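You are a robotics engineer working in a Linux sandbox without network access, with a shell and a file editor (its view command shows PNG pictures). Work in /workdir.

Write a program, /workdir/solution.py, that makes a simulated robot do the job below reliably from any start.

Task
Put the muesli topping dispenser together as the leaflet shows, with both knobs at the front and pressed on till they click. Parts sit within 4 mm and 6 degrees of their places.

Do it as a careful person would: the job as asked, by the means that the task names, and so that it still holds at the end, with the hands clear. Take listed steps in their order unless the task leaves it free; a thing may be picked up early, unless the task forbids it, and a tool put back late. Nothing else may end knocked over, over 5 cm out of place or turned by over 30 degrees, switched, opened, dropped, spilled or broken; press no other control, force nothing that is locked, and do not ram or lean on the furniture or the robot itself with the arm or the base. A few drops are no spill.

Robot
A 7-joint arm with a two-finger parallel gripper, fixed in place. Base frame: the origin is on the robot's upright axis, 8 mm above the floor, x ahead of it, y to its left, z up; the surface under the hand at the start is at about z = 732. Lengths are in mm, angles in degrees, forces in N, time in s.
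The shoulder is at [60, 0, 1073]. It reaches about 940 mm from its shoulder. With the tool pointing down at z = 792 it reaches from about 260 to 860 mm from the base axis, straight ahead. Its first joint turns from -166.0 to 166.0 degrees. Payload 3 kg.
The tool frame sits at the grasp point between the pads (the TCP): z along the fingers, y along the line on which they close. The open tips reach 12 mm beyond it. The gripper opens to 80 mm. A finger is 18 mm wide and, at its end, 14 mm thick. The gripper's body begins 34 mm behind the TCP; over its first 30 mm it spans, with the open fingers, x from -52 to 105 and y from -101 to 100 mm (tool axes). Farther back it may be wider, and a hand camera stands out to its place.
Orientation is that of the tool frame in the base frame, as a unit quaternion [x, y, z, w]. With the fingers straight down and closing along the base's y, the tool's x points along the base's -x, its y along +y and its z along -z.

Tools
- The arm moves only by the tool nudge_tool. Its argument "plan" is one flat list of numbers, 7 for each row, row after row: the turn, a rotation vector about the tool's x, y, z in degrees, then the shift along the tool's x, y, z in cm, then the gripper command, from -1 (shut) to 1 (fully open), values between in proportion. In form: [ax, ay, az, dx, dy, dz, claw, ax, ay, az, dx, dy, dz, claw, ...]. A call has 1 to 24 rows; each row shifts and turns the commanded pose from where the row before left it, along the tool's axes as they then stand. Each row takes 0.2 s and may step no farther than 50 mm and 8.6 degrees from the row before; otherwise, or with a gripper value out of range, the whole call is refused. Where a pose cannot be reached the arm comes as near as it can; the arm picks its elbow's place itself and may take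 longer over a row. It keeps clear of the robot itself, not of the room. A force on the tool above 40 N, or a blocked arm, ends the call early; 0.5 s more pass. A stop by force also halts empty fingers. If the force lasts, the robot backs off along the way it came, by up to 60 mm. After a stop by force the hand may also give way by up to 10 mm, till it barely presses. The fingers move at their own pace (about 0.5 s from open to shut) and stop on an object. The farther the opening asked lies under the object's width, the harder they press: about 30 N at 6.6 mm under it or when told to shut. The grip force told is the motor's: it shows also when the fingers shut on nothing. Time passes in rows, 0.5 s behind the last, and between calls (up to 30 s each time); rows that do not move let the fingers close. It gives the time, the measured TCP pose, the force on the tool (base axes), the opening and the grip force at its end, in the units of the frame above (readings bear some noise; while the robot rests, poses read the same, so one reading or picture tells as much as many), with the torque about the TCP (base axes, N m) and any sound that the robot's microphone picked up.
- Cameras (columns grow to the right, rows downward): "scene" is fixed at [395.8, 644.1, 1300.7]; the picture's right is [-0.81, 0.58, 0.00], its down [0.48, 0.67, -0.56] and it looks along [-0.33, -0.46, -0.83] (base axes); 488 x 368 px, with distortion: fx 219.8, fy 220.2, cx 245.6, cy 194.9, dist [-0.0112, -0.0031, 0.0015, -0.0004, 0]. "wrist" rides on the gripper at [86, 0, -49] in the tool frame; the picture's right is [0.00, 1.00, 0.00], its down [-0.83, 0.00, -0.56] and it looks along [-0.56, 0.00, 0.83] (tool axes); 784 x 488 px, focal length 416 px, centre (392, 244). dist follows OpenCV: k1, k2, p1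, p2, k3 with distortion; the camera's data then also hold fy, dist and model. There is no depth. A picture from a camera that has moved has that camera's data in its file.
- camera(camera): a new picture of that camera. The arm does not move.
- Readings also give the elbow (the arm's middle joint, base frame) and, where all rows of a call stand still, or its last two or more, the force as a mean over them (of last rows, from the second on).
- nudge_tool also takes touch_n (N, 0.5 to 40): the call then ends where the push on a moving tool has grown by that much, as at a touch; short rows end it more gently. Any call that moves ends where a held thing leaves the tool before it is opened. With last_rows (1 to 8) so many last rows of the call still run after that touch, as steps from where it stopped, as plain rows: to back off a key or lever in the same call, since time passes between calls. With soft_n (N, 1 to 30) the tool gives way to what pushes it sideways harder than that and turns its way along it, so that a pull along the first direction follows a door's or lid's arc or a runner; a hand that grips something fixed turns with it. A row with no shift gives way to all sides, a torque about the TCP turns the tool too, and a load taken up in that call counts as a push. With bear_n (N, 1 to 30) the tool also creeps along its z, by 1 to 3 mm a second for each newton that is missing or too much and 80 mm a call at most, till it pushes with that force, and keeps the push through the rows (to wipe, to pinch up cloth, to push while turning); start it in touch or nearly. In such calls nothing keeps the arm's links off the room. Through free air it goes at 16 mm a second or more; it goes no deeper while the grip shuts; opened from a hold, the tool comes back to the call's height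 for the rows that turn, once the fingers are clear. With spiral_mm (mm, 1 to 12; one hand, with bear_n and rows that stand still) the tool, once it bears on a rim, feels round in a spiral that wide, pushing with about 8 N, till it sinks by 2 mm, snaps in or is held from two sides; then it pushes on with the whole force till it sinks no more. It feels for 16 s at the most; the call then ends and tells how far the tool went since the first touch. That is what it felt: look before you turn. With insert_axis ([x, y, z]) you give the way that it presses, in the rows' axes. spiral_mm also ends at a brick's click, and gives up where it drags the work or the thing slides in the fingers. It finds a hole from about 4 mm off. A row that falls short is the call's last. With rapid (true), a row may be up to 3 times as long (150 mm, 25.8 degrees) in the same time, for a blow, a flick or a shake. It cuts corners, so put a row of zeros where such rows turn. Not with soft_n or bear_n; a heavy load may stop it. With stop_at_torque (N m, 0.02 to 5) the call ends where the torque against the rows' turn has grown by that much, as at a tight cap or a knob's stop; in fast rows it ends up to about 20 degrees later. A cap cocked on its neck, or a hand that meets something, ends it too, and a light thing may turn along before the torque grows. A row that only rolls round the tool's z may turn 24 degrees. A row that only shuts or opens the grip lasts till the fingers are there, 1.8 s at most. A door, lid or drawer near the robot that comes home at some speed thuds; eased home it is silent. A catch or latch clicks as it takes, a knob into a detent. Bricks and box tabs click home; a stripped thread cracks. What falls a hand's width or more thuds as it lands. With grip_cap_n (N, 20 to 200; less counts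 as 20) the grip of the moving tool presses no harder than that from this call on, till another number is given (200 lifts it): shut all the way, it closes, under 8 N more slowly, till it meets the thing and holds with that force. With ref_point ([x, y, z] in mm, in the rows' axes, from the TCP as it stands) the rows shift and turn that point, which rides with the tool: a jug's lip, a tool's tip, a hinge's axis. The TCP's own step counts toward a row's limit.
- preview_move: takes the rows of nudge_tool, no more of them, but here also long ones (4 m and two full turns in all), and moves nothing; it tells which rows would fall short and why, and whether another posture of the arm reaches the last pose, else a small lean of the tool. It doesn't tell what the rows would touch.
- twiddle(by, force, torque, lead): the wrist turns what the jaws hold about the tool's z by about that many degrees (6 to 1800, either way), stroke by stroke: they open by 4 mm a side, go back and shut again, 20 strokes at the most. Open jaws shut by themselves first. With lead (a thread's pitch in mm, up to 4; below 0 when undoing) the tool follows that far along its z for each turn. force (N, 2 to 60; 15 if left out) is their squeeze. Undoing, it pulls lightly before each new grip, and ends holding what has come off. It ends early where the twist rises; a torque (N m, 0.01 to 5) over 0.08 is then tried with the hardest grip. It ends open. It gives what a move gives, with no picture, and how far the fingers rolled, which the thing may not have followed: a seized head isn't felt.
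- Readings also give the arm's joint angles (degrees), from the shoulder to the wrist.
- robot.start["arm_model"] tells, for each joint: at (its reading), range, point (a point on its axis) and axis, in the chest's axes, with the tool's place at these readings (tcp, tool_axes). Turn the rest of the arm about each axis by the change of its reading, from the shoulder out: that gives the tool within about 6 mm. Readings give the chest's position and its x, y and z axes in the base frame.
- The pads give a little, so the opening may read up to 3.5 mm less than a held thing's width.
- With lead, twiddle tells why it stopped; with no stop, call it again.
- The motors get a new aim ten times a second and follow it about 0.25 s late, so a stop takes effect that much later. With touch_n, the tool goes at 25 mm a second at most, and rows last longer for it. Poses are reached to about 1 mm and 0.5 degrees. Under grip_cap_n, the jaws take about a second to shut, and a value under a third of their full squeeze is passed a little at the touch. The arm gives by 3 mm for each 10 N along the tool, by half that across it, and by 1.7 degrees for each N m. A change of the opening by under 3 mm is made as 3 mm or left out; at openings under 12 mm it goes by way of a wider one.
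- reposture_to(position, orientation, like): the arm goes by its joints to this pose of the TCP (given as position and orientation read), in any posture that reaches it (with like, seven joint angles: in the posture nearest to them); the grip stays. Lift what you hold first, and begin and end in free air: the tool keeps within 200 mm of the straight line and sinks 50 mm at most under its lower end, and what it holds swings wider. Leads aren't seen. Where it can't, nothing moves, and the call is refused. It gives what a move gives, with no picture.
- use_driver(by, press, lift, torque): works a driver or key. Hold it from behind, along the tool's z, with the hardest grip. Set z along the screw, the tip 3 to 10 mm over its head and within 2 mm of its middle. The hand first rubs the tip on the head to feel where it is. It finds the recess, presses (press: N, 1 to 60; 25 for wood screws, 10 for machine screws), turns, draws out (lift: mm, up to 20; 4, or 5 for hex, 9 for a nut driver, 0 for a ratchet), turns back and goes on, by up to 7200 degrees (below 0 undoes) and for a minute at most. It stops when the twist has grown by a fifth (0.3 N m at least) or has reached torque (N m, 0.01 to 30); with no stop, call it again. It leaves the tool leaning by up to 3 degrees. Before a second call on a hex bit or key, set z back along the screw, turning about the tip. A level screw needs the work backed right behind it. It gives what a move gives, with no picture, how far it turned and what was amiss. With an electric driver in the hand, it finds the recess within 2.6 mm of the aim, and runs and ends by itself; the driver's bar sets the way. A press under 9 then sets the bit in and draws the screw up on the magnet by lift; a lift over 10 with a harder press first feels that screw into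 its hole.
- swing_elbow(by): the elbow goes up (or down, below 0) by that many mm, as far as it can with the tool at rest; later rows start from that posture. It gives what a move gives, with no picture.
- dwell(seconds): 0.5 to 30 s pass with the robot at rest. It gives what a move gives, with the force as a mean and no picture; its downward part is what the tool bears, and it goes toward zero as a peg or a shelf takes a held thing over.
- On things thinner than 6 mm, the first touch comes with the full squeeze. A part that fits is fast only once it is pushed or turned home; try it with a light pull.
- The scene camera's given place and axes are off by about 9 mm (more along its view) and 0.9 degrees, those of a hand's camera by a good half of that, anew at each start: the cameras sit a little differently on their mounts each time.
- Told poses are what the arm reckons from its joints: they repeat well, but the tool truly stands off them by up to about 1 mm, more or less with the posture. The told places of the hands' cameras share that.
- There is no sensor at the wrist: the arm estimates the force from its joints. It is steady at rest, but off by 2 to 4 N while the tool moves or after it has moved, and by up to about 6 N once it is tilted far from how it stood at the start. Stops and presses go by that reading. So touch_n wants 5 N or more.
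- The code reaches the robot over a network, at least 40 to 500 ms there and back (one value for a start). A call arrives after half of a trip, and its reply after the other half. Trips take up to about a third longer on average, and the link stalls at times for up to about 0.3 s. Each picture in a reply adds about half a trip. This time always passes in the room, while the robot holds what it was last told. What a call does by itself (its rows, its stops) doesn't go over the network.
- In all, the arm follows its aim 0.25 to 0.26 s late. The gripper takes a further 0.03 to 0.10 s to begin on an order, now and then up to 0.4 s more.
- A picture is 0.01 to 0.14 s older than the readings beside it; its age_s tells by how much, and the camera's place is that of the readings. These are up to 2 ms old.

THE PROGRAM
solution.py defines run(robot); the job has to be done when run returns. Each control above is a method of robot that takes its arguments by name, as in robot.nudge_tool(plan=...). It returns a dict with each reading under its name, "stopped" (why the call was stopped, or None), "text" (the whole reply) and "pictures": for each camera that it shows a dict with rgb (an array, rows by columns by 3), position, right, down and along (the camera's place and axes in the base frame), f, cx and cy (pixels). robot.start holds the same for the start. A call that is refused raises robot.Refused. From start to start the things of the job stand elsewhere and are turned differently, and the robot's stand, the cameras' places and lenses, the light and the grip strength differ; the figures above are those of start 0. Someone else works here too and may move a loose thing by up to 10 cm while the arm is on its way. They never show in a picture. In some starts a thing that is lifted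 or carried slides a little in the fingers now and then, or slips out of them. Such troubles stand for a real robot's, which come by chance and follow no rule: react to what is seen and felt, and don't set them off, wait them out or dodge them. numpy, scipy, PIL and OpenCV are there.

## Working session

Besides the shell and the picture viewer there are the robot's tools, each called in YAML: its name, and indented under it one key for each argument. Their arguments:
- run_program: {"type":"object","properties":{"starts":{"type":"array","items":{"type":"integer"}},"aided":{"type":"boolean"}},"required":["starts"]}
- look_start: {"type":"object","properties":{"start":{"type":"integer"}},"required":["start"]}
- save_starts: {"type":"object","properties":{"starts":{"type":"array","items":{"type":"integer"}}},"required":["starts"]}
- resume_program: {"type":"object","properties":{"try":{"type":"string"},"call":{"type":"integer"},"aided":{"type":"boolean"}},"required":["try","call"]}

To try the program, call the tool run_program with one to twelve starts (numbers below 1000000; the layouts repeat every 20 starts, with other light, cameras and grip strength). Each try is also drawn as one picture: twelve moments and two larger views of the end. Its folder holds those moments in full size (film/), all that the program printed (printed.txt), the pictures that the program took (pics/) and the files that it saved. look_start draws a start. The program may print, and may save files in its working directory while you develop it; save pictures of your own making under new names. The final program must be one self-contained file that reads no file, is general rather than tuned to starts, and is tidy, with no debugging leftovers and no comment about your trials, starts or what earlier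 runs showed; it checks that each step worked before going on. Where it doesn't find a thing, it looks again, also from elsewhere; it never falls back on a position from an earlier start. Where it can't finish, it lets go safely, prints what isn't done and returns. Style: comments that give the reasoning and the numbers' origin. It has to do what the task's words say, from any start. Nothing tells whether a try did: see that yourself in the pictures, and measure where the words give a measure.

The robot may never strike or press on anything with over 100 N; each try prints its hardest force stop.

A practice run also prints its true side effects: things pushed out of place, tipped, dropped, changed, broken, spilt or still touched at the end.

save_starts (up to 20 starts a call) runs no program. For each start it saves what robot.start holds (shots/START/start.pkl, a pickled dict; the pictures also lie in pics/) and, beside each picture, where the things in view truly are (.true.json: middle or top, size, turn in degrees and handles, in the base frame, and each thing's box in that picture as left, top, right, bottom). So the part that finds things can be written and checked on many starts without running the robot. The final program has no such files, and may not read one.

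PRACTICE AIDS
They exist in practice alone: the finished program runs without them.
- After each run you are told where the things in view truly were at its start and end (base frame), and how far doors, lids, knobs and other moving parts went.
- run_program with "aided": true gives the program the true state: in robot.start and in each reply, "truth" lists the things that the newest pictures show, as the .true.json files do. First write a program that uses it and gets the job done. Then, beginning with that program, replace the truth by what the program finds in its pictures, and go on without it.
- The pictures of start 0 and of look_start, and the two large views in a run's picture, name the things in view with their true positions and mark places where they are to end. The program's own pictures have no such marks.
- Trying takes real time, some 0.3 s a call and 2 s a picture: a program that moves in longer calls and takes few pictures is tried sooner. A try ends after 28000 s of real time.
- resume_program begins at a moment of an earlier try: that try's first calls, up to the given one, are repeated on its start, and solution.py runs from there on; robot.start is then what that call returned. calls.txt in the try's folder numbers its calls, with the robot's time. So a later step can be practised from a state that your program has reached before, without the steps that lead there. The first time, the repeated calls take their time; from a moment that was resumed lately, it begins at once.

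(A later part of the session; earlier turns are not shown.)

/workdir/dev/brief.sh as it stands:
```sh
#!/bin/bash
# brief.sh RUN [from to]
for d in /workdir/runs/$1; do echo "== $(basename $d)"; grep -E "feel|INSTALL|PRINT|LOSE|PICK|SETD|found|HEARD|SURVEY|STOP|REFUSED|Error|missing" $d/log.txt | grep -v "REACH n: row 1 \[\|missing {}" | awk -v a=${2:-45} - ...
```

```bash
cd /workdir && ls && ls dev && wc -l src/* && cat build.sh && dev/brief.sh '037_start15' | tail -60
```

```text
__pycache__
build.sh
dev
pics
runs
shots
solution.py
src
start0
brief.sh
cal0.json
cal21.json
cal23.json
cal26.json
cal30.json
cal33.json
cal34.json
cal35.json
cal4.json
calb21.json
calb23.json
calb26.json
calb30.json
calb33.json
calb34.json
calb35.json
calb4.json
collect.py
crops.py
debug.py
drop.py
ed.py
exp1.py
exp2.py
exp3.py
fallen.pkl
fallen.py
fit_f.py
fit_parts.py
fit_stand.py
fit_stand2.py
g2.py
geo.py
io_.py
kin.py
lay.py
lib0.py
lib1.py
mc.py
mont.py
old
run1.py
run2.py
run3.py
run4.py
show.py
t_bare.py
t_cal.py
t_design.py
t_f.py
t_fall.py
t_held.py
t_lev.py
t_lid.py
t_park.py
t_parts.py
t_plan.py
t_plan2.py
t_slide.py
t_stand.py
  124 src/10_geometry.py
  224 src/20_shape.py
  282 src/30_vision.py
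  246 src/40_scene.py
  251 src/50_arm.py
  209 src/55_grasp.py
  441 src/60_job.py
 1777 total
#!/bin/bash
cd /workdir; cat src/*.py "$@" > solution.py; python3 -m py_compile solution.py && wc -l solution.py
== 037_start15
 [-1.87] I53 [-0.10] | 70 chute 1.3 [0.65] I83 [-0.31] | 97 wheel 0.0 [0.01] I108 [-0.32] | 129 wheel 0.0 [0.43] I147 [-1.49] | 168 knob 0.0
183 LOSE knob@[ 219.3 -101.2   14. ] t0 y10 err [-78.3  42.5  -1. ]
183 LOSE knob@[ 219.3 -101.2   14. ] t0 y10 err [-78.3  42.5  -1. ]
183 PRINT Looking again: something has been moved.
184 SURVEY [ 219.3 -101.2   14. ]
197   found loose knob@[297.7 -57.2  14.2] t1 y20 0.84/328 err [ 1.1  0.3 -0.8] | 197 knob 0.0 [-0.41] I208 [1.10] snap | 239 knob 0.0 [0.46] I257
265 STOP nudge_tool stopped in row 12: the held thing left the tool; the commanded pose is now the measured on thud
265 PRINT Looking again: stopped in row 12: the held thing left the tool; the commanded pose is now the measur
266 PRINT Looking again: the knob has slipped out.
267 SURVEY [   0.7 -104.3  103. ]
287   found loose knob@[ -99.5 -153.3   14.7] t89 y92 0.69/301 err [-0.4 -0.6 -0.5] | 287 knob 6.0 touch [8.22]
296 LOSE knob@[ -99.8 -153.2   15.3] t89 y92 err [-0.4 -0.3  0.1]
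296 PRINT Looking again: the fingers have missed the knob.
297 SURVEY [ -99.8 -153.2   15.3]
310   found loose knob@[ -99.6 -153.2   14.1] t89 y92 0.72/303 err [ 0.3  0.4 -1.4] | 310 knob 6.0 touch [8.32]
319 LOSE knob@[ -99.5 -154.    15.5] t89 y92 err [-0.4 -0.2  0. ]
319 PRINT Looking again: the fingers have missed the knob.
320 SURVEY [ -99.5 -154.    15.5]
333   found loose knob@[ -99.6 -153.3   14.8] t89 y92 0.72/302 err [ 0.1  0.  -0.4] | 333 knob 6.0 touch [8.33]
342 LOSE knob@[ -99.5 -153.8   15.3] t89 y92 err [-0.4 -0.3  0.1]
342 PRINT Looking again: the fingers have missed the knob.
343 SURVEY [ -99.5 -153.8   15.3]
356   found loose knob@[ -99.6 -153.4   14.7] t89 y91 0.73/302 err [ 0.2  0.2 -0.7] | 356 knob 6.0 touch [8.34]
365 LOSE knob@[ -99.3 -153.9   15.1] t89 y91 err [-0.1 -0.4 -0.3]
365 PRINT Looking again: the fingers have missed the knob.
```

```bash
cd /workdir && cat src/10_geometry.py src/20_shape.py
```

```text
import copy
import itertools
from functools import cached_property

import cv2
import numpy as np
from scipy.ndimage import maximum_filter
from scipy.spatial.transform import Rotation

# ---------------------------------------------------------------- geometry

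EX, EY, UP = np.eye(3)


def unit(v):
    v = np.asarray(v, float)
    return v / np.maximum(np.linalg.norm(v, axis=-1, keepdims=True), 1e-9)


def turn(rotvec):
    """Rotation matrix of a rotation vector in degrees."""
    return Rotation.from_rotvec(rotvec, degrees=True).as_matrix()


def rotvec_of(R):
    return Rotation.from_matrix(R).as_rotvec(degrees=True)


def apart(a, b):
    """The distance between points as seen from above."""
    return np.linalg.norm(np.asarray(a)[..., :2] - np.asarray(b)[..., :2], axis=-1)


def heading(v):
    return float(np.degrees(np.arctan2(v[1], v[0])))


def wrap(angle, period=360.0):
    return (angle + period / 2) % period - period / 2


def angle_between(a, b):
    return float(np.degrees(np.arccos(np.clip(unit(a) @ unit(b), -1, 1))))


class Pose:
    """A rigid transform. `a @ b` chains two, calling one maps points."""

    def __init__(self, p=(0, 0, 0), R=None):
        self.p = np.array(p, float)
        self.R = np.eye(3) if R is None else np.array(R, float)

    def __matmul__(self, other):
        return Pose(self.p + self.R @ other.p, self.R @ other.R)

    def __call__(self, points):
        return np.asarray(points, float) @ self.R.T + self.p

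    def inv(self):
        return Pose(-self.p @ self.R, self.R.T)

    def moved(self, shift):
        return Pose(self.p + shift, self.R)

    def rolled(self, angle):
        """Turned about its own z."""
        return Pose(self.p, self.R @ turn(angle * UP))

    def gap(self, other):
        return float(np.linalg.norm(self.p - other.p))

    def angle_to(self, other):
        return float(np.degrees(np.arccos(np.clip((np.sum(self.R * other.R) - 1) / 2, -1, 1))))


class Boxes:
    """Oriented boxes, one a row: centre, half sizes, axes."""

    def __init__(self, rows=()):
        self.rows = np.reshape(rows, (-1, 15)).astype(float)
        self.centres, self.halves = self.rows[:, :3], self.rows[:, 3:6]
        self.axes = self.rows[:, 6:].reshape(-1, 3, 3)

    def __add__(self, other):
        return Boxes(np.vstack([self.rows, other.rows]))

    def placed(self, pose, scale=1.0, grow=0.0):
        axes = (pose.R @ self.axes).reshape(-1, 9)
        return Boxes(np.hstack([pose(self.centres * scale), self.halves * scale + grow, axes]))

    def hide(self, points, eye):
        """Which points lie behind a box. Boxes count 0.4 mm smaller, so as not to hide their own edges."""
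        start = (eye - self.centres)[:, None] @ self.axes
        ray = (points - eye) @ self.axes + 1e-9
        half = self.halves[:, None] - 0.4
        a, b = (-half - start) / ray, (half - start) / ray
        enter, leave = np.minimum(a, b).max(2), np.maximum(a, b).min(2)
        return np.any((enter < leave) & (enter < 1) & (leave > 0), axis=0)

    def span(self, direction):
        """Least and greatest extent along a direction."""
        radii = (np.abs(direction @ self.axes) * self.halves).sum(1)
        return (self.centres @ direction - radii).min(), (self.centres @ direction + radii).max()

    def clearance(self, other):
        """The smallest gap to the other boxes, by the separating axis test; below 0 they overlap."""
        i, j = np.indices((len(self.rows), len(other.rows))).reshape(2, -1)
        A, B = self.axes[i].transpose(0, 2, 1), other.axes[j].transpose(0, 2, 1)
        tests = np.concatenate([A, B, unit(np.cross(A[:, :, None], B[:, None]).reshape(-1, 9, 3) + 1e-6)], 1)
        gaps = (np.abs(tests @ (self.centres[i] - other.centres[j])[..., None])
                - np.abs(tests @ self.axes[i]) @ self.halves[i, :, None]
                - np.abs(tests @ other.axes[j]) @ other.halves[j, :, None])
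        return float(gaps.max(1).min(initial=1e3))


def box(x0, x1, y0, y1, z0, z1, yaw=0.0):
    low, high, R = np.array([x0, y0, z0]), np.array([x1, y1, z1]), turn(yaw * UP)
    return Boxes([*R @ (low + high) / 2, *np.abs(high - low) / 2, *R.ravel()])


def post(half, z0, z1):
    return box(-half, half, -half, half, z0, z1)


# ---------------------------------------------------------------- the parts
#
# Sizes are those of the kit at scale 1, measured by fitting these edges to hand camera pictures.
# The kit as a whole is a few percent larger or smaller; that scale is measured on the stand.
# A shape's origin is the middle of its foot, and z points up when it stands on the tray.

SHELF_TOP = 78
BAY_X, BAY_Y = 52, 5  # middles of the shelf's two holes; the stand's front is its -y
HALF = 28  # half the width of chute, hopper and lid
SPOUT, COLLAR, PLUG = 22, 9, 8  # how deep chute, hopper and lid sink into what bears them
AXLE_HEIGHT = 44  # of a wheel's axis over its chute's foot: slots end at 40, the shaft's radius is 4
PADDLES = (10, 54)  # along the wheel, from the end of its short stub
KNOB_BORE = 14  # how far a knob that has clicked is on its shaft
REST_HOLE_X, REST_HOLE_FLOOR = 52, 6  # the two holes in the wheels' wooden rest


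class Shape:
    """The edges that a camera can see on a thing, boxes that block the view, and a hull to stay out of.

    An edge sample is a row: point, direction, radius. A radius other than 0 marks the outline
    of a cylinder, which lies that far beside the axis whatever the viewpoint.
    """

    def __init__(self, height, period, hull, spacing):
        self.height = height
        self.period = period  # it looks the same again after this turn about z
        self.hull = hull
        self.spacing = spacing
        self.edges = np.zeros((0, 7))
        self.solid = Boxes()

    def line(self, a, b, radius=0.0):
        a, b = np.array(a, float), np.array(b, float)
        n = max(1, round(np.linalg.norm(b - a) / self.spacing))
        rows = [[*(a + (b - a) * (i + 0.5) / n), *unit(b - a), radius] for i in range(n)]
        self.edges = np.vstack([self.edges, rows])

    def rect(self, x0, x1, y0, y1, z, corner=0.0):
        for y in (y0, y1):
            self.line((x0 + corner, y, z), (x1 - corner, y, z))
        for x in (x0, x1):
            self.line((x, y0 + corner, z), (x, y1 - corner, z))

    def square(self, half, z, corner=0.0):
        self.rect(-half, half, -half, half, z, corner)

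    def circle(self, radius, z, x=0.0):
        angles = np.linspace(0, 2 * np.pi, max(8, round(2 * np.pi * radius / self.spacing)), endpoint=False)
        rows = [[x + radius * c, radius * s, z, -s, c, 0, 0] for c, s in zip(np.cos(angles), np.sin(angles))]
        self.edges = np.vstack([self.edges, rows])

    def cylinder(self, radius, z0, z1):
        for side in (-1, 1):
            self.line((0, 0, z0), (0, 0, z1), side * radius)
        for yaw in (0, 45, 90, 135):  # four slabs make up the inscribed octagon
            self.solid += box(-0.92 * radius, 0.92 * radius, -0.38 * radius, 0.38 * radius, z0, z1, yaw)


def stand_shape():
    plate, wall = box(-99, 99, -68.7, 68.7, 0, 11.7), box(-90, 90, 42, 56, 0, 77.5)
    shape = Shape(SHELF_TOP, 360, plate + wall + box(-90, 90, -27, 56, 70, SHELF_TOP), spacing=7)
    under, top, hole = 70.3, 77.5, 21.55  # the shelf's edges are bevelled
    shape.rect(-99, 99, -68.7, 68.7, 11.7)
    shape.solid += plate + wall + box(hole - BAY_X, BAY_X - hole, -26.8, 56, under, top)
    shape.solid += box(-90, 90, -26.8, BAY_Y - hole, under, top) + box(-90, 90, BAY_Y + hole, 56, under, top)
    for z in (under, top):
        shape.rect(-90, 90, -26.8, 56, z)
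    for side in (-1, 1):
        x = side * BAY_X
        shape.rect(x - 33.7, x + 33.7, -65.5, -46.1, 13.1)  # the label, which marks the front
        shape.solid += box(x + side * hole, side * 90, -26.8, 56, under, top)
        for z in (under, top):
            shape.rect(x - hole, x + hole, BAY_Y - hole, BAY_Y + hole, z)
    return shape


def chute_shape():
    shape = Shape(72, 180, post(HALF, SPOUT, 72) + post(21, 0, SPOUT), spacing=5)
    inner, slot, mouth, floor = 24.4, 4.75, 10, 25.4
    shape.square(HALF, SPOUT)
    shape.square(17.3, floor, corner=2)
    for half in (12.7, 16.1):  # the spout tapers to this mouth
        shape.square(half, 0, corner=2)
    shape.solid += post(HALF, SPOUT, floor) + post(19, 8, SPOUT) + post(16, 0, 8)
    for a in (-1, 1):
        shape.solid += box(a * inner, a * HALF, -HALF, HALF, SPOUT, 72)
        shape.solid += box(-HALF, HALF, a * inner, a * HALF, SPOUT, 40)
        for face in (inner, HALF):
            shape.line((a * face, -face, 72), (a * face, face, 72))
            shape.line((-slot, a * face, 40), (slot, a * face, 40))
    for a, b in itertools.product((-1, 1), repeat=2):  # the four halves of the slotted walls
        shape.line((b * HALF, a * HALF, SPOUT), (b * HALF, a * HALF, 72))
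        shape.solid += box(b * slot, b * HALF, a * inner, a * HALF, SPOUT, 67)
        shape.solid += box(b * mouth, b * HALF, a * inner, a * HALF, SPOUT, 72)
        for face in (inner, HALF):
            shape.line((b * slot, a * face, 40), (b * slot, a * face, 67))
            shape.line((b * slot, a * face, 67), (b * mouth, a * face, 72))
            shape.line((b * mouth, a * face, 72), (b * face, a * face, 72))
    return shape


def wheel_shape():
    low, high = PADDLES
    shape = Shape(80, 60, post(17.5, low, high) + post(4, 0, 80), spacing=4)
    shape.cylinder(4, high, 79)
    shape.cylinder(4, 1, low)
    shape.circle(2.8, 80)
    shape.circle(7, high + 0.4)  # the hub
    shape.solid += post(5.5, low, high)
    for yaw in range(0, 360, 60):
        R = turn(yaw * UP)
        shape.solid += box(0, 17.2, -1.35, 1.35, low, high, yaw)
        for face in (-1.35, 1.35):
            shape.line(R @ (17.2, face, low), R @ (17.2, face, high))
            for z in PADDLES:
                shape.line(R @ (8, face, z), R @ (17.2, face, z))
    return shape


def knob_shape():
    shape = Shape(22, 30, post(15.5, 0, 22), spacing=2.5)
    shape.cylinder(15.2, 0, 20)
    shape.circle(15.2, 0)
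    shape.circle(15.1, 20)
    shape.circle(13, 22)  # the face is chamfered
    shape.circle(4.7, 0)  # the bore
    return shape


def hopper_shape():
    shape = Shape(114, 90, post(HALF, COLLAR, 114) + post(24, 0, COLLAR), spacing=5)
    inner = 24.9
    for half, z in ((HALF, 114), (inner, 114), (HALF, 14.8), (HALF, COLLAR), (22.2, 0), (19.8, 0)):
        shape.square(half, z, corner=4)
    for a, b, side in itertools.product((-1, 1), repeat=3):  # outlines of the rounded corners
        shape.line((a * inner, b * inner, COLLAR), (a * inner, b * inner, 114), side * (HALF - inner))
    shape.solid += post(22.2, 0, COLLAR)
    for yaw in (0, 90):
        shape.solid += box(-inner, inner, -HALF, HALF, COLLAR, 114, yaw)
    return shape


def lid_shape():
    shape = Shape(30, 90, post(HALF, PLUG, 12) + post(24.5, 0, PLUG) + post(9, 12, 30), spacing=3)
    for yaw, side in itertools.product(range(0, 360, 90), (-1, 1)):  # outlines of the rounded brim
        R = turn(yaw * UP)
        shape.line(R @ (26.5, -26, 9.8), R @ (26.5, 26, 9.8), side * 1.6)
    shape.square(23, 0, corner=3)
    shape.solid += post(26.5, 7.5, 12.3) + post(23, 0, PLUG)
    shape.cylinder(9, 12, 28)
    for radius, z in ((9, 12), (9, 28.1), (7, 30)):  # the button
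        shape.circle(radius, z)
    return shape


def rest_shape():
    """The wooden block that the wheels stand in."""
    shape = Shape(16, 180, box(-85, 85, -26, 26, 0, 16), spacing=7)
    shape.solid = shape.hull
    shape.rect(-85, 85, -26, 26, 16)
    for side in (-1, 1):
        shape.circle(5, 16, side * REST_HOLE_X)
    return shape


def pads_shape():
    """The faces that the fully open fingers turn to the camera, in the tool frame."""
    shape = Shape(0, 360, Boxes(), spacing=1)
    for side in (-1, 1):
        for y in (49.45, 54.3):  # the black pad's back and the finger's back
            shape.line((9, side * y, -5), (9, side * y, 8))
        shape.line((9, side * 41, 9.6), (9, side * 52, 9.6))
        shape.line((9, side * 41.5, -5.5), (9, side * 48, -5.5))
    return shape


SHAPES = {"stand": stand_shape(), "chute": chute_shape(), "wheel": wheel_shape(), "knob": knob_shape(),
          "hopper": hopper_shape(), "lid": lid_shape(), "rest": rest_shape(), "pads": pads_shape()}


class Thing:
    def __init__(self, kind, pose, scale):
        self.kind, self.shape, self.pose, self.scale = kind, SHAPES[kind], pose, scale

    def at(self, pose):
        return Thing(self.kind, pose, self.scale)

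    def point(self, x, y, z):
        return self.pose(np.array([x, y, z]) * self.scale)

    @property
    def middle(self):
        return self.point(0, 0, self.shape.height / 2)

    @property
    def hull(self):
        return self.shape.hull.placed(self.pose, self.scale)

    @property
    def solid(self):
        return self.shape.solid.placed(self.pose, self.scale)

    def outline(self, eye, which=slice(None)):
        """Where its edge samples lie as seen from `eye`, and their directions."""
        edges = self.shape.edges[which]
        points, directions = self.pose(edges[:, :3] * self.scale), edges[:, 3:6] @ self.pose.R.T
        if edges[:, 6].any():
            points = points + edges[:, 6:] * self.scale * unit(np.cross(directions, points - eye))
        return points, directions


def fingers(width):
    """The fingers in the tool frame: 18 x 14 mm at the tip, thickening to 21 x 27 mm at the root."""
    boxes = Boxes()
    for z0, z1, thick, wide in ((-8, 12, 15, 18), (-20, -8, 22, 21), (-36, -20, 27, 21)):
        for side in (-1, 1):
            boxes += box(-wide / 2, wide / 2, side * width / 2, side * (width / 2 + thick), z0, z1)
    return boxes


# The gripper's slim body, the camera and the block opposite it, and the wrist, measured in side views.
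HAND = box(-27, 27, -103, 103, -130, -34) + box(-57, 117, -23, 23, -110, -44) + box(-58, 58, -104, 104, -200, -108)
```

```bash
cd /workdir && cat src/30_vision.py src/40_scene.py
```

```text
# ---------------------------------------------------------------- pictures

# The hand camera's told place on the tool; its axes are the picture's right, down and along.
TOLD_MOUNT = Pose((86.4, 0.2, -48.4), turn(-34.25 * EY) @ turn(90 * UP))
# Pictures bear out 0.6 to 0.9 of the edges of a thing that is there, and up to 0.4 by chance.
FOUND, STILL_THERE, CHANCE, GONE = 0.55, 0.45, 0.4, 0.3
HEADINGS = 12  # level edges are sorted by their heading into this many classes


class View:
    """One picture of the hand camera, with its colour gradients."""

    def __init__(self, picture, tool, mount, blockers):
        self.tool, self.mount, self.camera = tool, mount, tool @ mount
        self.blockers = blockers.placed(tool, grow=2.0)  # the fingers and what they hold
        self.f = picture["f"]
        self.centre = np.array([picture["cx"], picture["cy"]]) - 0.5
        # In logarithms an edge is as strong in shadow as in light; the 40 keeps the grain of
        # the darkest areas from counting as edges.
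        self.colour = cv2.GaussianBlur(np.log(np.asarray(picture["rgb"], np.float32) + 40), (0, 0), 0.6)
        self.size = np.array(self.colour.shape[1::-1])
        self.gx = cv2.Sobel(self.colour, -1, 1, 0, scale=1 / 8)
        self.gy = cv2.Sobel(self.colour, -1, 0, 1, scale=1 / 8)
        # Most of a picture is plain surface, so the median gradient measures the grain.
        self.grain = max(0.003, float(np.median(np.linalg.norm(self.gx[::3, ::3], axis=2))))

    def project(self, points, camera=None):
        camera = camera or self.camera
        q = (points - camera.p) @ camera.R
        return q[..., :2] / np.maximum(q[..., 2:], 1.0) * self.f + self.centre

    def inside(self, uv, margin=3):
        return np.all((uv > margin) & (uv < self.size - 1 - margin), axis=-1)

    def strength(self, gradient):
        """0 for grain, 1 for a sure edge, however strong."""
        return gradient ** 2 / (gradient ** 2 + (3 * self.grain) ** 2)

    def visible(self, thing, others):
        """Which of a thing's edge samples this picture can show."""
        eye = self.camera.p
        points, directions = thing.outline(eye)
        end_on = np.abs((unit(points - eye) * directions).sum(1)) > 0.97
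        hidden = (thing.solid + others + self.blockers).hide(points, eye)
        return self.inside(self.project(points)) & ~end_on & ~hidden

    def edges_near(self, thing, which, reach, camera=None):
        """Looks across each edge sample, `reach` px to both sides.

        Returns the samples' pixels and normals, and the offsets and strengths of the edges met.
        """
        camera = camera or self.camera
        points, directions = thing.outline(camera.p, which)
        uv = self.project(points, camera)
        tangent = unit(self.project(points + directions, camera) - uv)
        normal = tangent[:, ::-1] * (1, -1)
        steps = np.arange(-reach - 1, reach + 2)
        line = uv[:, None] + steps[:, None] * normal[:, None]
        gx = gy = 0
        for side in (-1.5, 0, 1.5):  # averaging along the edge lifts faint ones out of the grain
            at = (line + side * tangent[:, None]).astype(np.float32)
            gx = gx + cv2.remap(self.gx, at, None, cv2.INTER_LINEAR) / 3
            gy = gy + cv2.remap(self.gy, at, None, cv2.INTER_LINEAR) / 3
        nx, ny = normal[:, :1, None], normal[:, 1:, None]
        across = np.linalg.norm(gx * nx + gy * ny, axis=2)
        along = np.linalg.norm(gx * ny - gy * nx, axis=2)[:, 1:-1]
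        left, mid, right = across[:, :-2], across[:, 1:-1], across[:, 2:]
        peak = (mid > left) & (mid >= right) & (along < 0.35 * mid)
        offset = steps[1:-1] + 0.5 * (right - left) / np.maximum(2 * mid - left - right, 1e-9) * peak
        return uv, normal, offset, peak * self.strength(mid)

    @cached_property
    def green(self):
        """For each pixel, 0 to 1. The wheels' green is 30 % and more over their red and blue."""
        red, green, blue = self.colour.transpose(2, 0, 1)
        return np.clip((green - np.maximum(red, blue)) / 0.12, 0, 1)

    @cached_property
    def features(self):
        """For each pixel, 0 to 255: is there an edge of each heading nearby, taken as level; is it green."""
        xx, xy, yy = (cv2.GaussianBlur(np.einsum("ijk,ijk->ij", a, b), (0, 0), 0.9)
                      for a, b in ((self.gx, self.gx), (self.gx, self.gy), (self.gy, self.gy)))
        strength = self.strength(np.sqrt(np.hypot(xx - yy, 2 * xy)))
        angle = np.arctan2(2 * xy, xx - yy) / 2
        nx, ny = np.cos(angle), np.sin(angle)
        v, u = np.indices(angle.shape)
        nz = -(nx * (u - self.centre[0]) + ny * (v - self.centre[1])) / self.f
        plane = np.dstack([nx, ny, nz]) @ self.camera.R.T  # normal of the plane through eye and edge
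        runs = np.round(np.degrees(np.arctan2(plane[..., 0], -plane[..., 1]))).astype(int) % 180
        misfit = wrap(np.arange(180)[:, None] - np.arange(HEADINGS) * 180 / HEADINGS, 180)
        shares = (255 * np.exp(-(misfit / 15) ** 4)).astype(np.float32)
        edges = cv2.dilate((shares[runs] * strength[..., None]).astype(np.uint8), np.ones((3, 3)))
        return cv2.blur(np.dstack([edges, (255 * self.green).astype(np.uint8)]), (3, 3))


def support(thing, views, others=Boxes()):
    """The share of a thing's visible edges that the pictures bear out, and how many samples that rests on."""
    found = [np.zeros(0)]
    for view in views:
        which = view.visible(thing, others)
        if which.any():
            offset, strength = view.edges_near(thing, which, 4)[2:]
            # 0.8 px for the picture and 0.3 mm for the model.
            tolerance = 0.8 + 0.3 * view.f / np.linalg.norm(thing.middle - view.camera.p)
            found.append((strength * np.exp(-0.5 * (offset / tolerance) ** 2)).max(1))
    found = np.concatenate(found)
    return float(found.sum() / (len(found) + 2)), len(found)


def evidence(thing, views, others):
    """The length of edge borne out beyond chance. Of two look-alikes this favours the one that explains more."""
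    share, count = support(thing, views, others)
    return (share - CHANCE) * count * thing.shape.spacing


def greenness(wheel, views, others):
    """How green the pictures are where the wheel's paddles should be, 0 to 1; NaN if those are hidden."""
    grid = itertools.product((-8, 0, 8), (-8, 0, 8), np.linspace(PADDLES[0] + 5, PADDLES[1] - 5, 6))
    points, green = wheel.pose(np.array(list(grid)) * wheel.scale), []
    for view in views:
        uv = view.project(points)
        hidden = (others.placed(Pose(), grow=1.5) + view.blockers).hide(points, view.camera.p)
        u, v = np.rint(uv[view.inside(uv) & ~hidden]).astype(int).T
        green.extend(view.green[v, u])
    return np.mean(green) if len(green) >= 8 else np.nan


def fit(thing, views, others, shift=(0, 0, 0), tilt=(0, 0, 0), size=0.0, mount=(0, 0), frame=None):
    """Moves a thing's edges onto those in the pictures.

    shift (mm), tilt (degrees) along and about the axes of `frame`, size (a share) and mount (mm,
    degrees of the camera on the tool) tell how unsure each is; 0 holds it fixed.
    Returns the fitted thing and the correction of the camera's mount, in the tool frame.
    """
    frame = frame or Pose(thing.middle)
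    spread = np.array([*shift, *tilt, size, *np.repeat(mount, 3)], float)
    basis = np.diag(spread)[spread > 0]
    local = frame.inv() @ thing.pose

    def state(x):
        d = x @ basis
        pose = frame @ Pose(d[:3], turn(d[3:6])) @ local
        return Thing(thing.kind, pose, thing.scale * (1 + d[6])), Pose(d[7:10], turn(d[10:]))

    def measure(x, reach):
        """The edges near the samples, and by how many px each unknown moves the samples across them."""
        (now, *varied), errors = zip(*[state(x + dx) for dx in 0.01 * np.eye(len(x) + 1, len(x), -1)])
        rows = [(np.zeros((1, len(x))), *np.zeros((2, 1, 2 * reach + 1)))]
        for view in views:
            which = view.visible(now, others)
            if which.any():
                camera, *cameras = [view.tool @ error @ view.mount for error in errors]
                uv, normal, offset, strength = view.edges_near(now, which, reach, camera)
                moved = np.array([view.project(t.outline(c.p, which)[0], c) for t, c in zip(varied, cameras)])
                rows.append((((moved - uv) * normal).sum(2).T / 0.01, offset, strength))
        return [np.vstack(column) for column in zip(*rows)]

    # Parallel edges make many false minima, so two rounds of random search come first.
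    x, rng = np.zeros(len(basis)), np.random.default_rng(0)
    doubt = np.linalg.norm(measure(x, 1)[0], axis=1).mean()  # in px
    for width in (1.0, 0.35):
        reach, blur = int(np.clip(3 * width * doubt, 6, 70)), max(1.2, 0.2 * width * doubt)
        J, _, strength = measure(x, reach)
        J, strength = J[::1 + len(J) // 250], strength[::1 + len(J) // 250]
        steps = np.arange(2 * reach + 1)
        near = (strength[:, None] * np.exp(-0.5 * ((steps[:, None] - steps) / blur) ** 2)).max(2)
        near[:, [0, -1]] = 0
        trials = rng.normal(0, width, (2500, len(x))) * np.linspace(0, 2, 2500)[:, None] ** 0.5
        index = np.clip(np.rint(trials @ J.T).astype(int) + reach, 0, 2 * reach)
        scores = near[np.arange(len(J)), index].mean(1) - 0.004 * ((x + trials) ** 2).sum(1)
        x = x + trials[scores.argmax()]
    for tolerances in ((3.0, 2.2, 1.6), (1.6, 1.2, 1.0, 1.0)):
        J, offset, strength = measure(x, 6)
        dx, rows = np.zeros(len(x)), np.arange(len(J))
        for tolerance in tolerances:
            weights = strength * np.exp(-0.5 * ((offset - (J @ dx)[:, None]) / tolerance) ** 2)
            best = weights.argmax(1)
            weighted = J.T * weights[rows, best] / tolerance ** 2
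            dx = np.linalg.solve(weighted @ J + np.eye(len(x)), weighted @ offset[rows, best] - x)
        x = x + dx
    return state(x)


def tumble(thing, views, others):
    """The best fit among the attitudes near a guess: end for end, on its next side, or leaning on something."""
    body = Pose(thing.shape.hull.centres[0] * thing.scale)
    leans = np.random.default_rng(0).normal(0, 9, (10, 3))
    best = (evidence(thing, views, others), thing)
    for rotvec in (*leans[:5], 180 * EX, 180 * EY, 90 * UP, *leans[5:], 180 * EX, 0 * UP):
        guess = thing.at(best[1].pose @ body @ Pose(R=turn(rotvec)) @ body.inv())
        for width in (3, 1.5):
            guess = fit(guess, views, others, [width] * 3, [1.5 * width] * 3)[0]
        best = max(best, (evidence(guess, views, others), guess), key=lambda pair: pair[0])
    return best[1]


def fit_in_hand(held, view, others, downs):
    """Measures a held part. Its pose and `downs`, the ways it may have slid, are in the tool frame.

    The pads fix all but a slide along their faces and a turn about their closing line. Parallel
    edges make false matches, so the fit starts from many guesses. A move has to pay for itself
    by a better match, the more so if it isn't downwards.
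    """
    roll = {"wheel": 3, "lid": 1}.get(held.kind, 0.3)

    def attempt(shift, pitch, mm, degrees):
        guess = held.at(view.tool @ Pose(shift, turn(pitch * EY)) @ held.pose)
        part = fit(guess, [view], others, (mm, 0.4, mm), (0.3, degrees, roll), frame=view.tool)[0]
        move = view.tool.inv()(part.middle) - held.middle
        astray = min(np.linalg.norm(move - max(0, move @ down) * down) for down in downs)
        return support(part, [view], others)[0] - np.minimum((np.linalg.norm(move), astray), 3) @ (0.014, 0.02), part

    if support(held.at(view.tool @ held.pose), [view], others)[1] < 20:  # too little of it is in the picture
        return held.at(view.tool @ held.pose)
    tries = [attempt(0 * UP, 0, 0.4, 0.6), attempt(0 * UP, 0, 1.2, 3)]
    tries += [attempt(depth * down, 0, 0.8, 3) for down in downs for depth in (1.5, 3, 4.5, 6, 7.5)]
    if max(score for score, _ in tries) < 0.68:
        tries += [attempt((x, 0, z), pitch, 2, 5)
                  for x, z, pitch in itertools.product((-5, 0, 5), (0, 5), (-24, -12, 0, 12, 24))]
    return max(tries, key=lambda pair: pair[0])[1]


class Plan:
    """The pictures' features laid onto level planes over a square of the table."""

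    def __init__(self, views, centre, reach, cell=2.0):
        self.views, self.cell = views, cell
        self.corner = np.asarray(centre[:2]) - reach
        self.n = int(2 * reach / cell)
        self.planes = {}

    def plane(self, z):
        """Only what truly lies at height z falls on the same cell in all pictures."""
        z = 3 * round(z / 3)
        if z not in self.planes:
            xy = self.corner + self.cell * np.indices((self.n, self.n)).transpose(1, 2, 0)
            total, count = 0, 0
            for view in self.views:
                uv = view.project(np.dstack([xy, np.full(xy.shape[:2], z)]))
                total = total + cv2.remap(view.features, uv.astype(np.float32), None, cv2.INTER_NEAREST).astype(np.uint16)
                count = count + view.inside(uv, 0)
            count = np.maximum(count, min(2, len(self.views))).astype(np.uint16)
            self.planes[z] = (total // count[..., None]).astype(np.uint8).transpose(2, 0, 1).copy()
        return self.planes[z]

    def candidates(self, model, levels, count):
        """The likeliest places for `model`, which rests on z = 0, shifted, turned and set on one of the levels."""
        eye = 1e4 * UP
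        points, directions = model.outline(eye)
        level = np.flatnonzero((np.abs(directions[:, 2]) < 0.2) & ~model.solid.hide(points + 0.8 * UP, eye))
        level = level[np.linspace(0, len(level) - 1, min(len(level), 70)).astype(int)]
        points, directions = points[level], directions[level]
        radius = np.linalg.norm(points[:, :2], axis=1).max()
        pad, n = int(radius / self.cell) + 2, self.n
        period = model.shape.period if abs(model.pose.R[2, 2]) > 0.99 else 360
        # Turning by one step moves the outermost edge by two cells.
        yaws = np.linspace(0, period, int(np.ceil(np.radians(period) * radius / 2 / self.cell)), endpoint=False)
        cases = list(itertools.product(levels, yaws))
        best, best_case = np.zeros((2, n - 2 * pad, n - 2 * pad), np.uint16)

        def under(point, feature):
            i, j = np.rint(point[:2] / self.cell).astype(int)
            return self.plane(point[2])[feature, pad + i:n - pad + i, pad + j:n - pad + j]

        for case, (z, yaw) in enumerate(cases):
            pose, score = Pose(z * UP).rolled(yaw), np.zeros_like(best)
            runs = np.degrees(np.arctan2(directions[:, 1], directions[:, 0])) + yaw
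            for point, feature in zip(pose(points), np.rint(runs * HEADINGS / 180).astype(int) % HEADINGS):
                score += under(point, feature)
            if model.kind == "wheel":  # its level edges are short, but it is green
                score = score // 255 * under(pose(model.point(0, 0, np.mean(PADDLES))), HEADINGS)
            best_case[score > best] = case
            np.maximum(best, score, out=best)
        peaks = np.argwhere((best == maximum_filter(best, 1 + int(radius / self.cell))) & (best > 64 * len(points)))
        found = []
        for i, j in sorted(peaks.tolist(), key=lambda peak: -int(best[tuple(peak)]))[:count]:
            z, yaw = cases[best_case[i, j]]
            place = (*self.corner + self.cell * np.array([i + pad, j + pad]), z)
            found.append(model.at(Pose(place).rolled(yaw) @ model.pose))
        return found


# ---------------------------------------------------------------- what stands where

LEFT, RIGHT = -1, 1
# The leaflet's steps 2 to 6. Within a step the bay farther from that part's tray comes first,
# so that nothing is carried over a part just fitted.
STEPS = [("chute", RIGHT), ("chute", LEFT), ("wheel", LEFT), ("wheel", RIGHT), ("knob", LEFT), ("knob", RIGHT),
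         ("hopper", RIGHT), ("hopper", LEFT), ("lid", LEFT), ("lid", RIGHT)]
KIT = {"chute": 2, "wheel": 2, "knob": 2, "hopper": 2, "lid": 2, "rest": 1}
# For each part: what bears it, and where on that its foot belongs.
SEATS = {"chute": ("stand", (BAY_X, BAY_Y, SHELF_TOP - SPOUT)),
         "wheel": ("chute", (0, np.mean(PADDLES), AXLE_HEIGHT)),
         "knob": ("wheel", (0, 0, SHAPES["wheel"].height - KNOB_BORE)),
         "hopper": ("chute", (0, 0, SHAPES["chute"].height - COLLAR)),
         "lid": ("hopper", (0, 0, SHAPES["hopper"].height - PLUG))}
# How a part may come to lie after a fall, as turns from upright.
FALLEN = {"chute": (90 * EX, 90 * EY, 180 * EX), "wheel": (90 * EX,), "knob": (90 * EX, 180 * EX),
          "hopper": (90 * EX, 180 * EX), "lid": (138 * EX, 180 * EX), "rest": ()}


class Setback(Exception):
    """A step did not work out; the job looks again and plans anew."""


def misfit(part, seat):
    """How far a part is from a seat, in mm at its middle and in degrees."""
    distance = float(np.linalg.norm(part.middle - part.at(seat).middle))
    if part.kind in ("wheel", "knob"):  # these turn freely on their axis
        return distance, angle_between(part.pose.R[:, 2], seat.R[:, 2])
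    return distance, min(part.pose.angle_to(seat.rolled(a)) for a in range(0, 360, part.shape.period))


class Scene:
    """The stand, the parts in their seats, the loose ones, and the one in the hand."""

    def __init__(self, stand):
        self.stand = stand
        self.anchor = stand.pose  # each new measurement starts from here, so that errors don't add up
        self.seated = {}  # by step
        self.loose = []
        self.held = None  # its pose is in the tool frame
        self.clicked = set()  # bays whose knob has been heard to click
        self.suspected = set()  # steps whose part one picture has failed to show
        self.doubts = []  # places where a thing has gone missing
        self.backdrop = []  # the first views, with all parts masked out
        self.trays = []  # their middles
        self.bare = []  # places on the table or a tray where there is room for a part

    @property
    def table(self):
        return self.stand.pose.p[2]

    def things(self):
        return [self.stand, *self.seated.values(), *self.loose]

    def solids(self, but=None):
        return sum((t.solid for t in self.things() if t is not but), Boxes())

    def hulls(self, but=None):
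        return sum((t.hull for t in self.things() if t is not but), Boxes())

    def ground(self, height):
        """The table, with a layer of that height for the trays: their floors are 4 mm high, their rims 12."""
        return post(2000, self.table - 50, self.table + height)

    def leaflet(self):
        """Room to stay out of behind the stand, where the leaflet is pitched like a tent, 260 mm high."""
        return box(-320, 320, 0, 200, 0, 280).placed(self.anchor @ Pose(190 * EY, turn(-19 * EX)))

    def missing(self, kind):
        return KIT[kind] - sum(t.kind == kind for t in [*self.things(), self.held] if t)

    def bearer(self, step):
        kind = SEATS[step[0]][0]
        return self.stand if kind == "stand" else self.seated.get((kind, step[1]))

    def seat(self, step):
        """Where a step's part belongs: on its bearer as that really sits, and square to the stand."""
        kind, bay = step
        x, y, z = SEATS[kind][1]
        R = self.stand.pose.R
        return Pose(self.bearer(step).point(bay * x, y, z), R @ turn(90 * EX) if kind in ("wheel", "knob") else R)

    def forget(self, thing):
        self.loose = [t for t in self.loose if t is not thing]
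        self.seated = {step: t for step, t in self.seated.items() if t is not thing}

    def lose(self, thing):
        self.forget(thing)
        self.doubts.append(thing.middle)

    def follow(self, thing, views, older=()):
        """Updates a thing's pose. Returns its support in the views, or NaN if it is hidden.

        Older views only add depth. A single view can be matched in several ways, so a move of
        more than a millimetre or so counts only where it fits clearly better.
        """
        others, frame = self.solids(but=thing), Pose(thing.middle, thing.pose.R)
        if support(thing, views, others)[1] < 0.15 * len(thing.shape.edges):
            return np.nan
        rise, roll = {"wheel": (0.5, 15), "knob": (1.5, 0), "stand": (0.3, 0.3)}.get(thing.kind, (0.3, 1))
        best = fit(thing, [*older, *views], others, (0.7, 0.7, rise), (0, 0, roll), frame=frame)[0]
        share = support(best, views, others)[0]
        if share < 0.7:
            rise, lean = (0.3, 0) if thing is self.stand else (3, 1.5)
            moved = fit(thing, [*older, *views], others, (3, 3, rise), (lean, lean, 2 * roll), frame=frame)[0]
            if support(moved, views, others)[0] > share + 0.12:
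                best, share = moved, support(moved, views, others)[0]
        if share >= STILL_THERE:
            thing.pose = best.pose
        return share

    def move_stand(self, pose):
        """Puts the stand there, with all its parts in their seats."""
        self.stand.pose = pose
        for step in STEPS:
            if step in self.seated and self.bearer(step):
                self.seated[step].pose = self.seat(step)

    def check_seats(self, views, older=(), final=False):
        """Measures the stand and every part on it. False if the stand itself is gone.

        A single picture can only raise a doubt; views from several sides have the final say.
        """
        last = self.stand.pose
        self.move_stand(self.anchor)
        stand_share = self.follow(self.stand, views, older)
        self.move_stand(self.stand.pose if stand_share >= STILL_THERE else last)
        if self.stand.pose.gap(self.anchor) > 2 or self.stand.pose.angle_to(self.anchor) > 1.5:
            self.anchor = self.stand.pose
        steps = [step for step in STEPS if step in self.seated]
        shares = {self.seated[step]: self.in_seat(self.seated[step], step, views, older) for step in steps}
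        shares[self.stand] = stand_share
        for step in reversed(steps):  # a part that sits right vouches for its half hidden bearer
            if step[0] != "wheel" and shares[self.seated[step]] >= FOUND:
                shares[self.bearer(step)] = 1
        if shares[self.stand] < STILL_THERE:
            return False
        for step in steps:
            part = self.seated[step]
            if final and (shares[part] < STILL_THERE or not self.bearer(step)):
                self.lose(part)
            elif shares[part] < GONE and step not in self.suspected:
                self.suspected.add(step)
                self.doubts.append(part.middle)
        return True

    def in_seat(self, part, step, views, older=()):
        """Measures a part at its seat. Returns its support, 0 if it sits askew, or NaN if it is hidden."""
        part.pose = self.seat(step)
        if part.kind == "wheel":  # the slots fix its place better than the few edges that show
            return greenness(part, views, self.solids(but=part))
        share = self.follow(part, views, older)
        if self.sits(part, step, 1.2 if len(views) == 1 else 0):  # one picture shows depth poorly
            return share
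        part.pose = self.seat(step)
        return 0

    def sits(self, part, step, leeway=0.0):
        """Stricter than the task's 4 mm and 6 degrees. A knob shares its wheel's 2.5 mm of end play."""
        distance, angle = misfit(part, self.seat(step))
        return distance - leeway < (3.6 if part.kind in ("wheel", "knob") else 2.8) and angle < 4

    def check_loose(self, view):
        """Notes loose things that are in plain view and no longer where they were."""
        for thing in list(self.loose):
            near = np.linalg.norm(thing.middle - view.camera.p) < 450
            share, count = support(thing, [view], self.solids(but=thing))
            if near and share < GONE and count > 0.3 * len(thing.shape.edges) and self.follow(thing, [view]) < GONE:
                self.lose(thing)

    def search(self, views, centre, fallen):
        """Looks for all missing parts within 230 mm of `centre`, upright or, if asked, also fallen."""
        plan = Plan(views, centre, 280)
        self.search_seats(views)
        guesses = [guess for kind in KIT if self.missing(kind) for guess in self.guesses(kind, plan, fallen)]
        while guesses:  # best first, since each find hides part of the others and takes up room
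            others = self.solids()
            best = guesses.pop(int(np.argmax([evidence(guess, views, others) for guess in guesses])))
            if self.missing(best.kind) and self.credible(best, views):
                self.add(best)
                self.search_seats(views)

    def guesses(self, kind, plan, fallen):
        views, others, scale = plan.views, self.solids(), self.stand.scale
        # Table or tray; the stand's plate or a hole in the rest; the rest's top; a seat; the shelf.
        levels = self.table + np.array([2, 11, 20, (SHELF_TOP - SPOUT) * scale, SHELF_TOP * scale])
        guesses = []
        for attitude in (0 * UP, *(FALLEN[kind] if fallen else ())):
            model = Thing(kind, Pose(R=turn(attitude)), scale)
            model.pose.p -= (*model.middle[:2], model.solid.span(UP)[0] if attitude.any() else 0)
            tilt = (3, 3, 4) if attitude.any() else (0, 0, {"wheel": 20, "knob": 0}.get(kind, 4))
            guesses += [fit(c, views, others, (2, 2, 5), tilt)[0] for c in plan.candidates(model, levels, 5)]
        guesses.sort(key=lambda guess: -evidence(guess, views, others))
        return guesses[:8] + [tumble(guess, views, others) for guess in guesses[:3] if fallen]

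    def credible(self, guess, views):
        """Well borne out, not by edges that were there all along, and not inside something else."""
        (share, count), (old_share, old_count) = support(guess, views, self.solids()), support(guess, self.backdrop)
        enough = 0.5 * len(guess.shape.edges)
        if share < FOUND or count < enough or old_count > enough and old_share > 0.75 * share:
            return False
        room = sum((t.solid for t in self.things() if {t.kind, guess.kind} != {"wheel", "rest"}), self.ground(-2))
        return guess.solid.clearance(room) > -2

    def vacancies(self):
        """Empty seats that a missing part may be in. A knob counts as fitted only if it has clicked."""
        for kind, bay in STEPS:
            if (kind, bay) not in self.seated and self.bearer((kind, bay)) and self.missing(kind):
                if kind != "knob" or bay in self.clicked:
                    yield kind, bay

    def add(self, part):
        for step in self.vacancies():
            if step[0] == part.kind and self.sits(part, step):
                self.seated[step] = part.at(self.seat(step))
                return
        self.loose.append(part)

    def search_seats(self, views):
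        """Finds missing parts that are in a seat after all."""
        for step in self.vacancies():
            part = Thing(step[0], self.seat(step), self.stand.scale)
            if self.in_seat(part, step, views) >= STILL_THERE:
                self.seated[step] = part

    def note_bare_places(self, views, centre):
        """Places that have no edge within 32 mm, such as a tray's rim, apart from the edges of known things.

        Only places near parts count, which rules out the floor beyond the table.
        """
        cell, n = 4, 130
        places = np.array([(*centre[:2] + cell * (np.array(ij) - n / 2), self.table) for ij in np.ndindex(n, n)])
        known, edges, shown, inside = self.hulls().placed(Pose(), grow=6), 0, 0, 0
        for view in views:
            uv = view.project(places)
            u, v = np.clip(np.rint(uv), 0, view.size - 1).astype(int).T
            open_to_view = view.inside(uv) & ~(known + view.blockers).hide(places, view.camera.p)
            edges = edges + open_to_view * (view.features[v, u, :HEADINGS].max(1) / 255)
            shown, inside = shown + open_to_view, inside + view.inside(uv)
        taken = cv2.medianBlur(np.uint8((edges > 0.6 * shown) | (inside < 2)).reshape(n, n), 3)
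        room = cv2.distanceTransform(1 - taken, cv2.DIST_L2, 5) * cell
        for place in places.reshape(n, n, 3)[::3, ::3][room[::3, ::3] > 32]:
            if any(apart(t.middle, place) < 130 for t in self.loose):
                self.bare.append(place)
```

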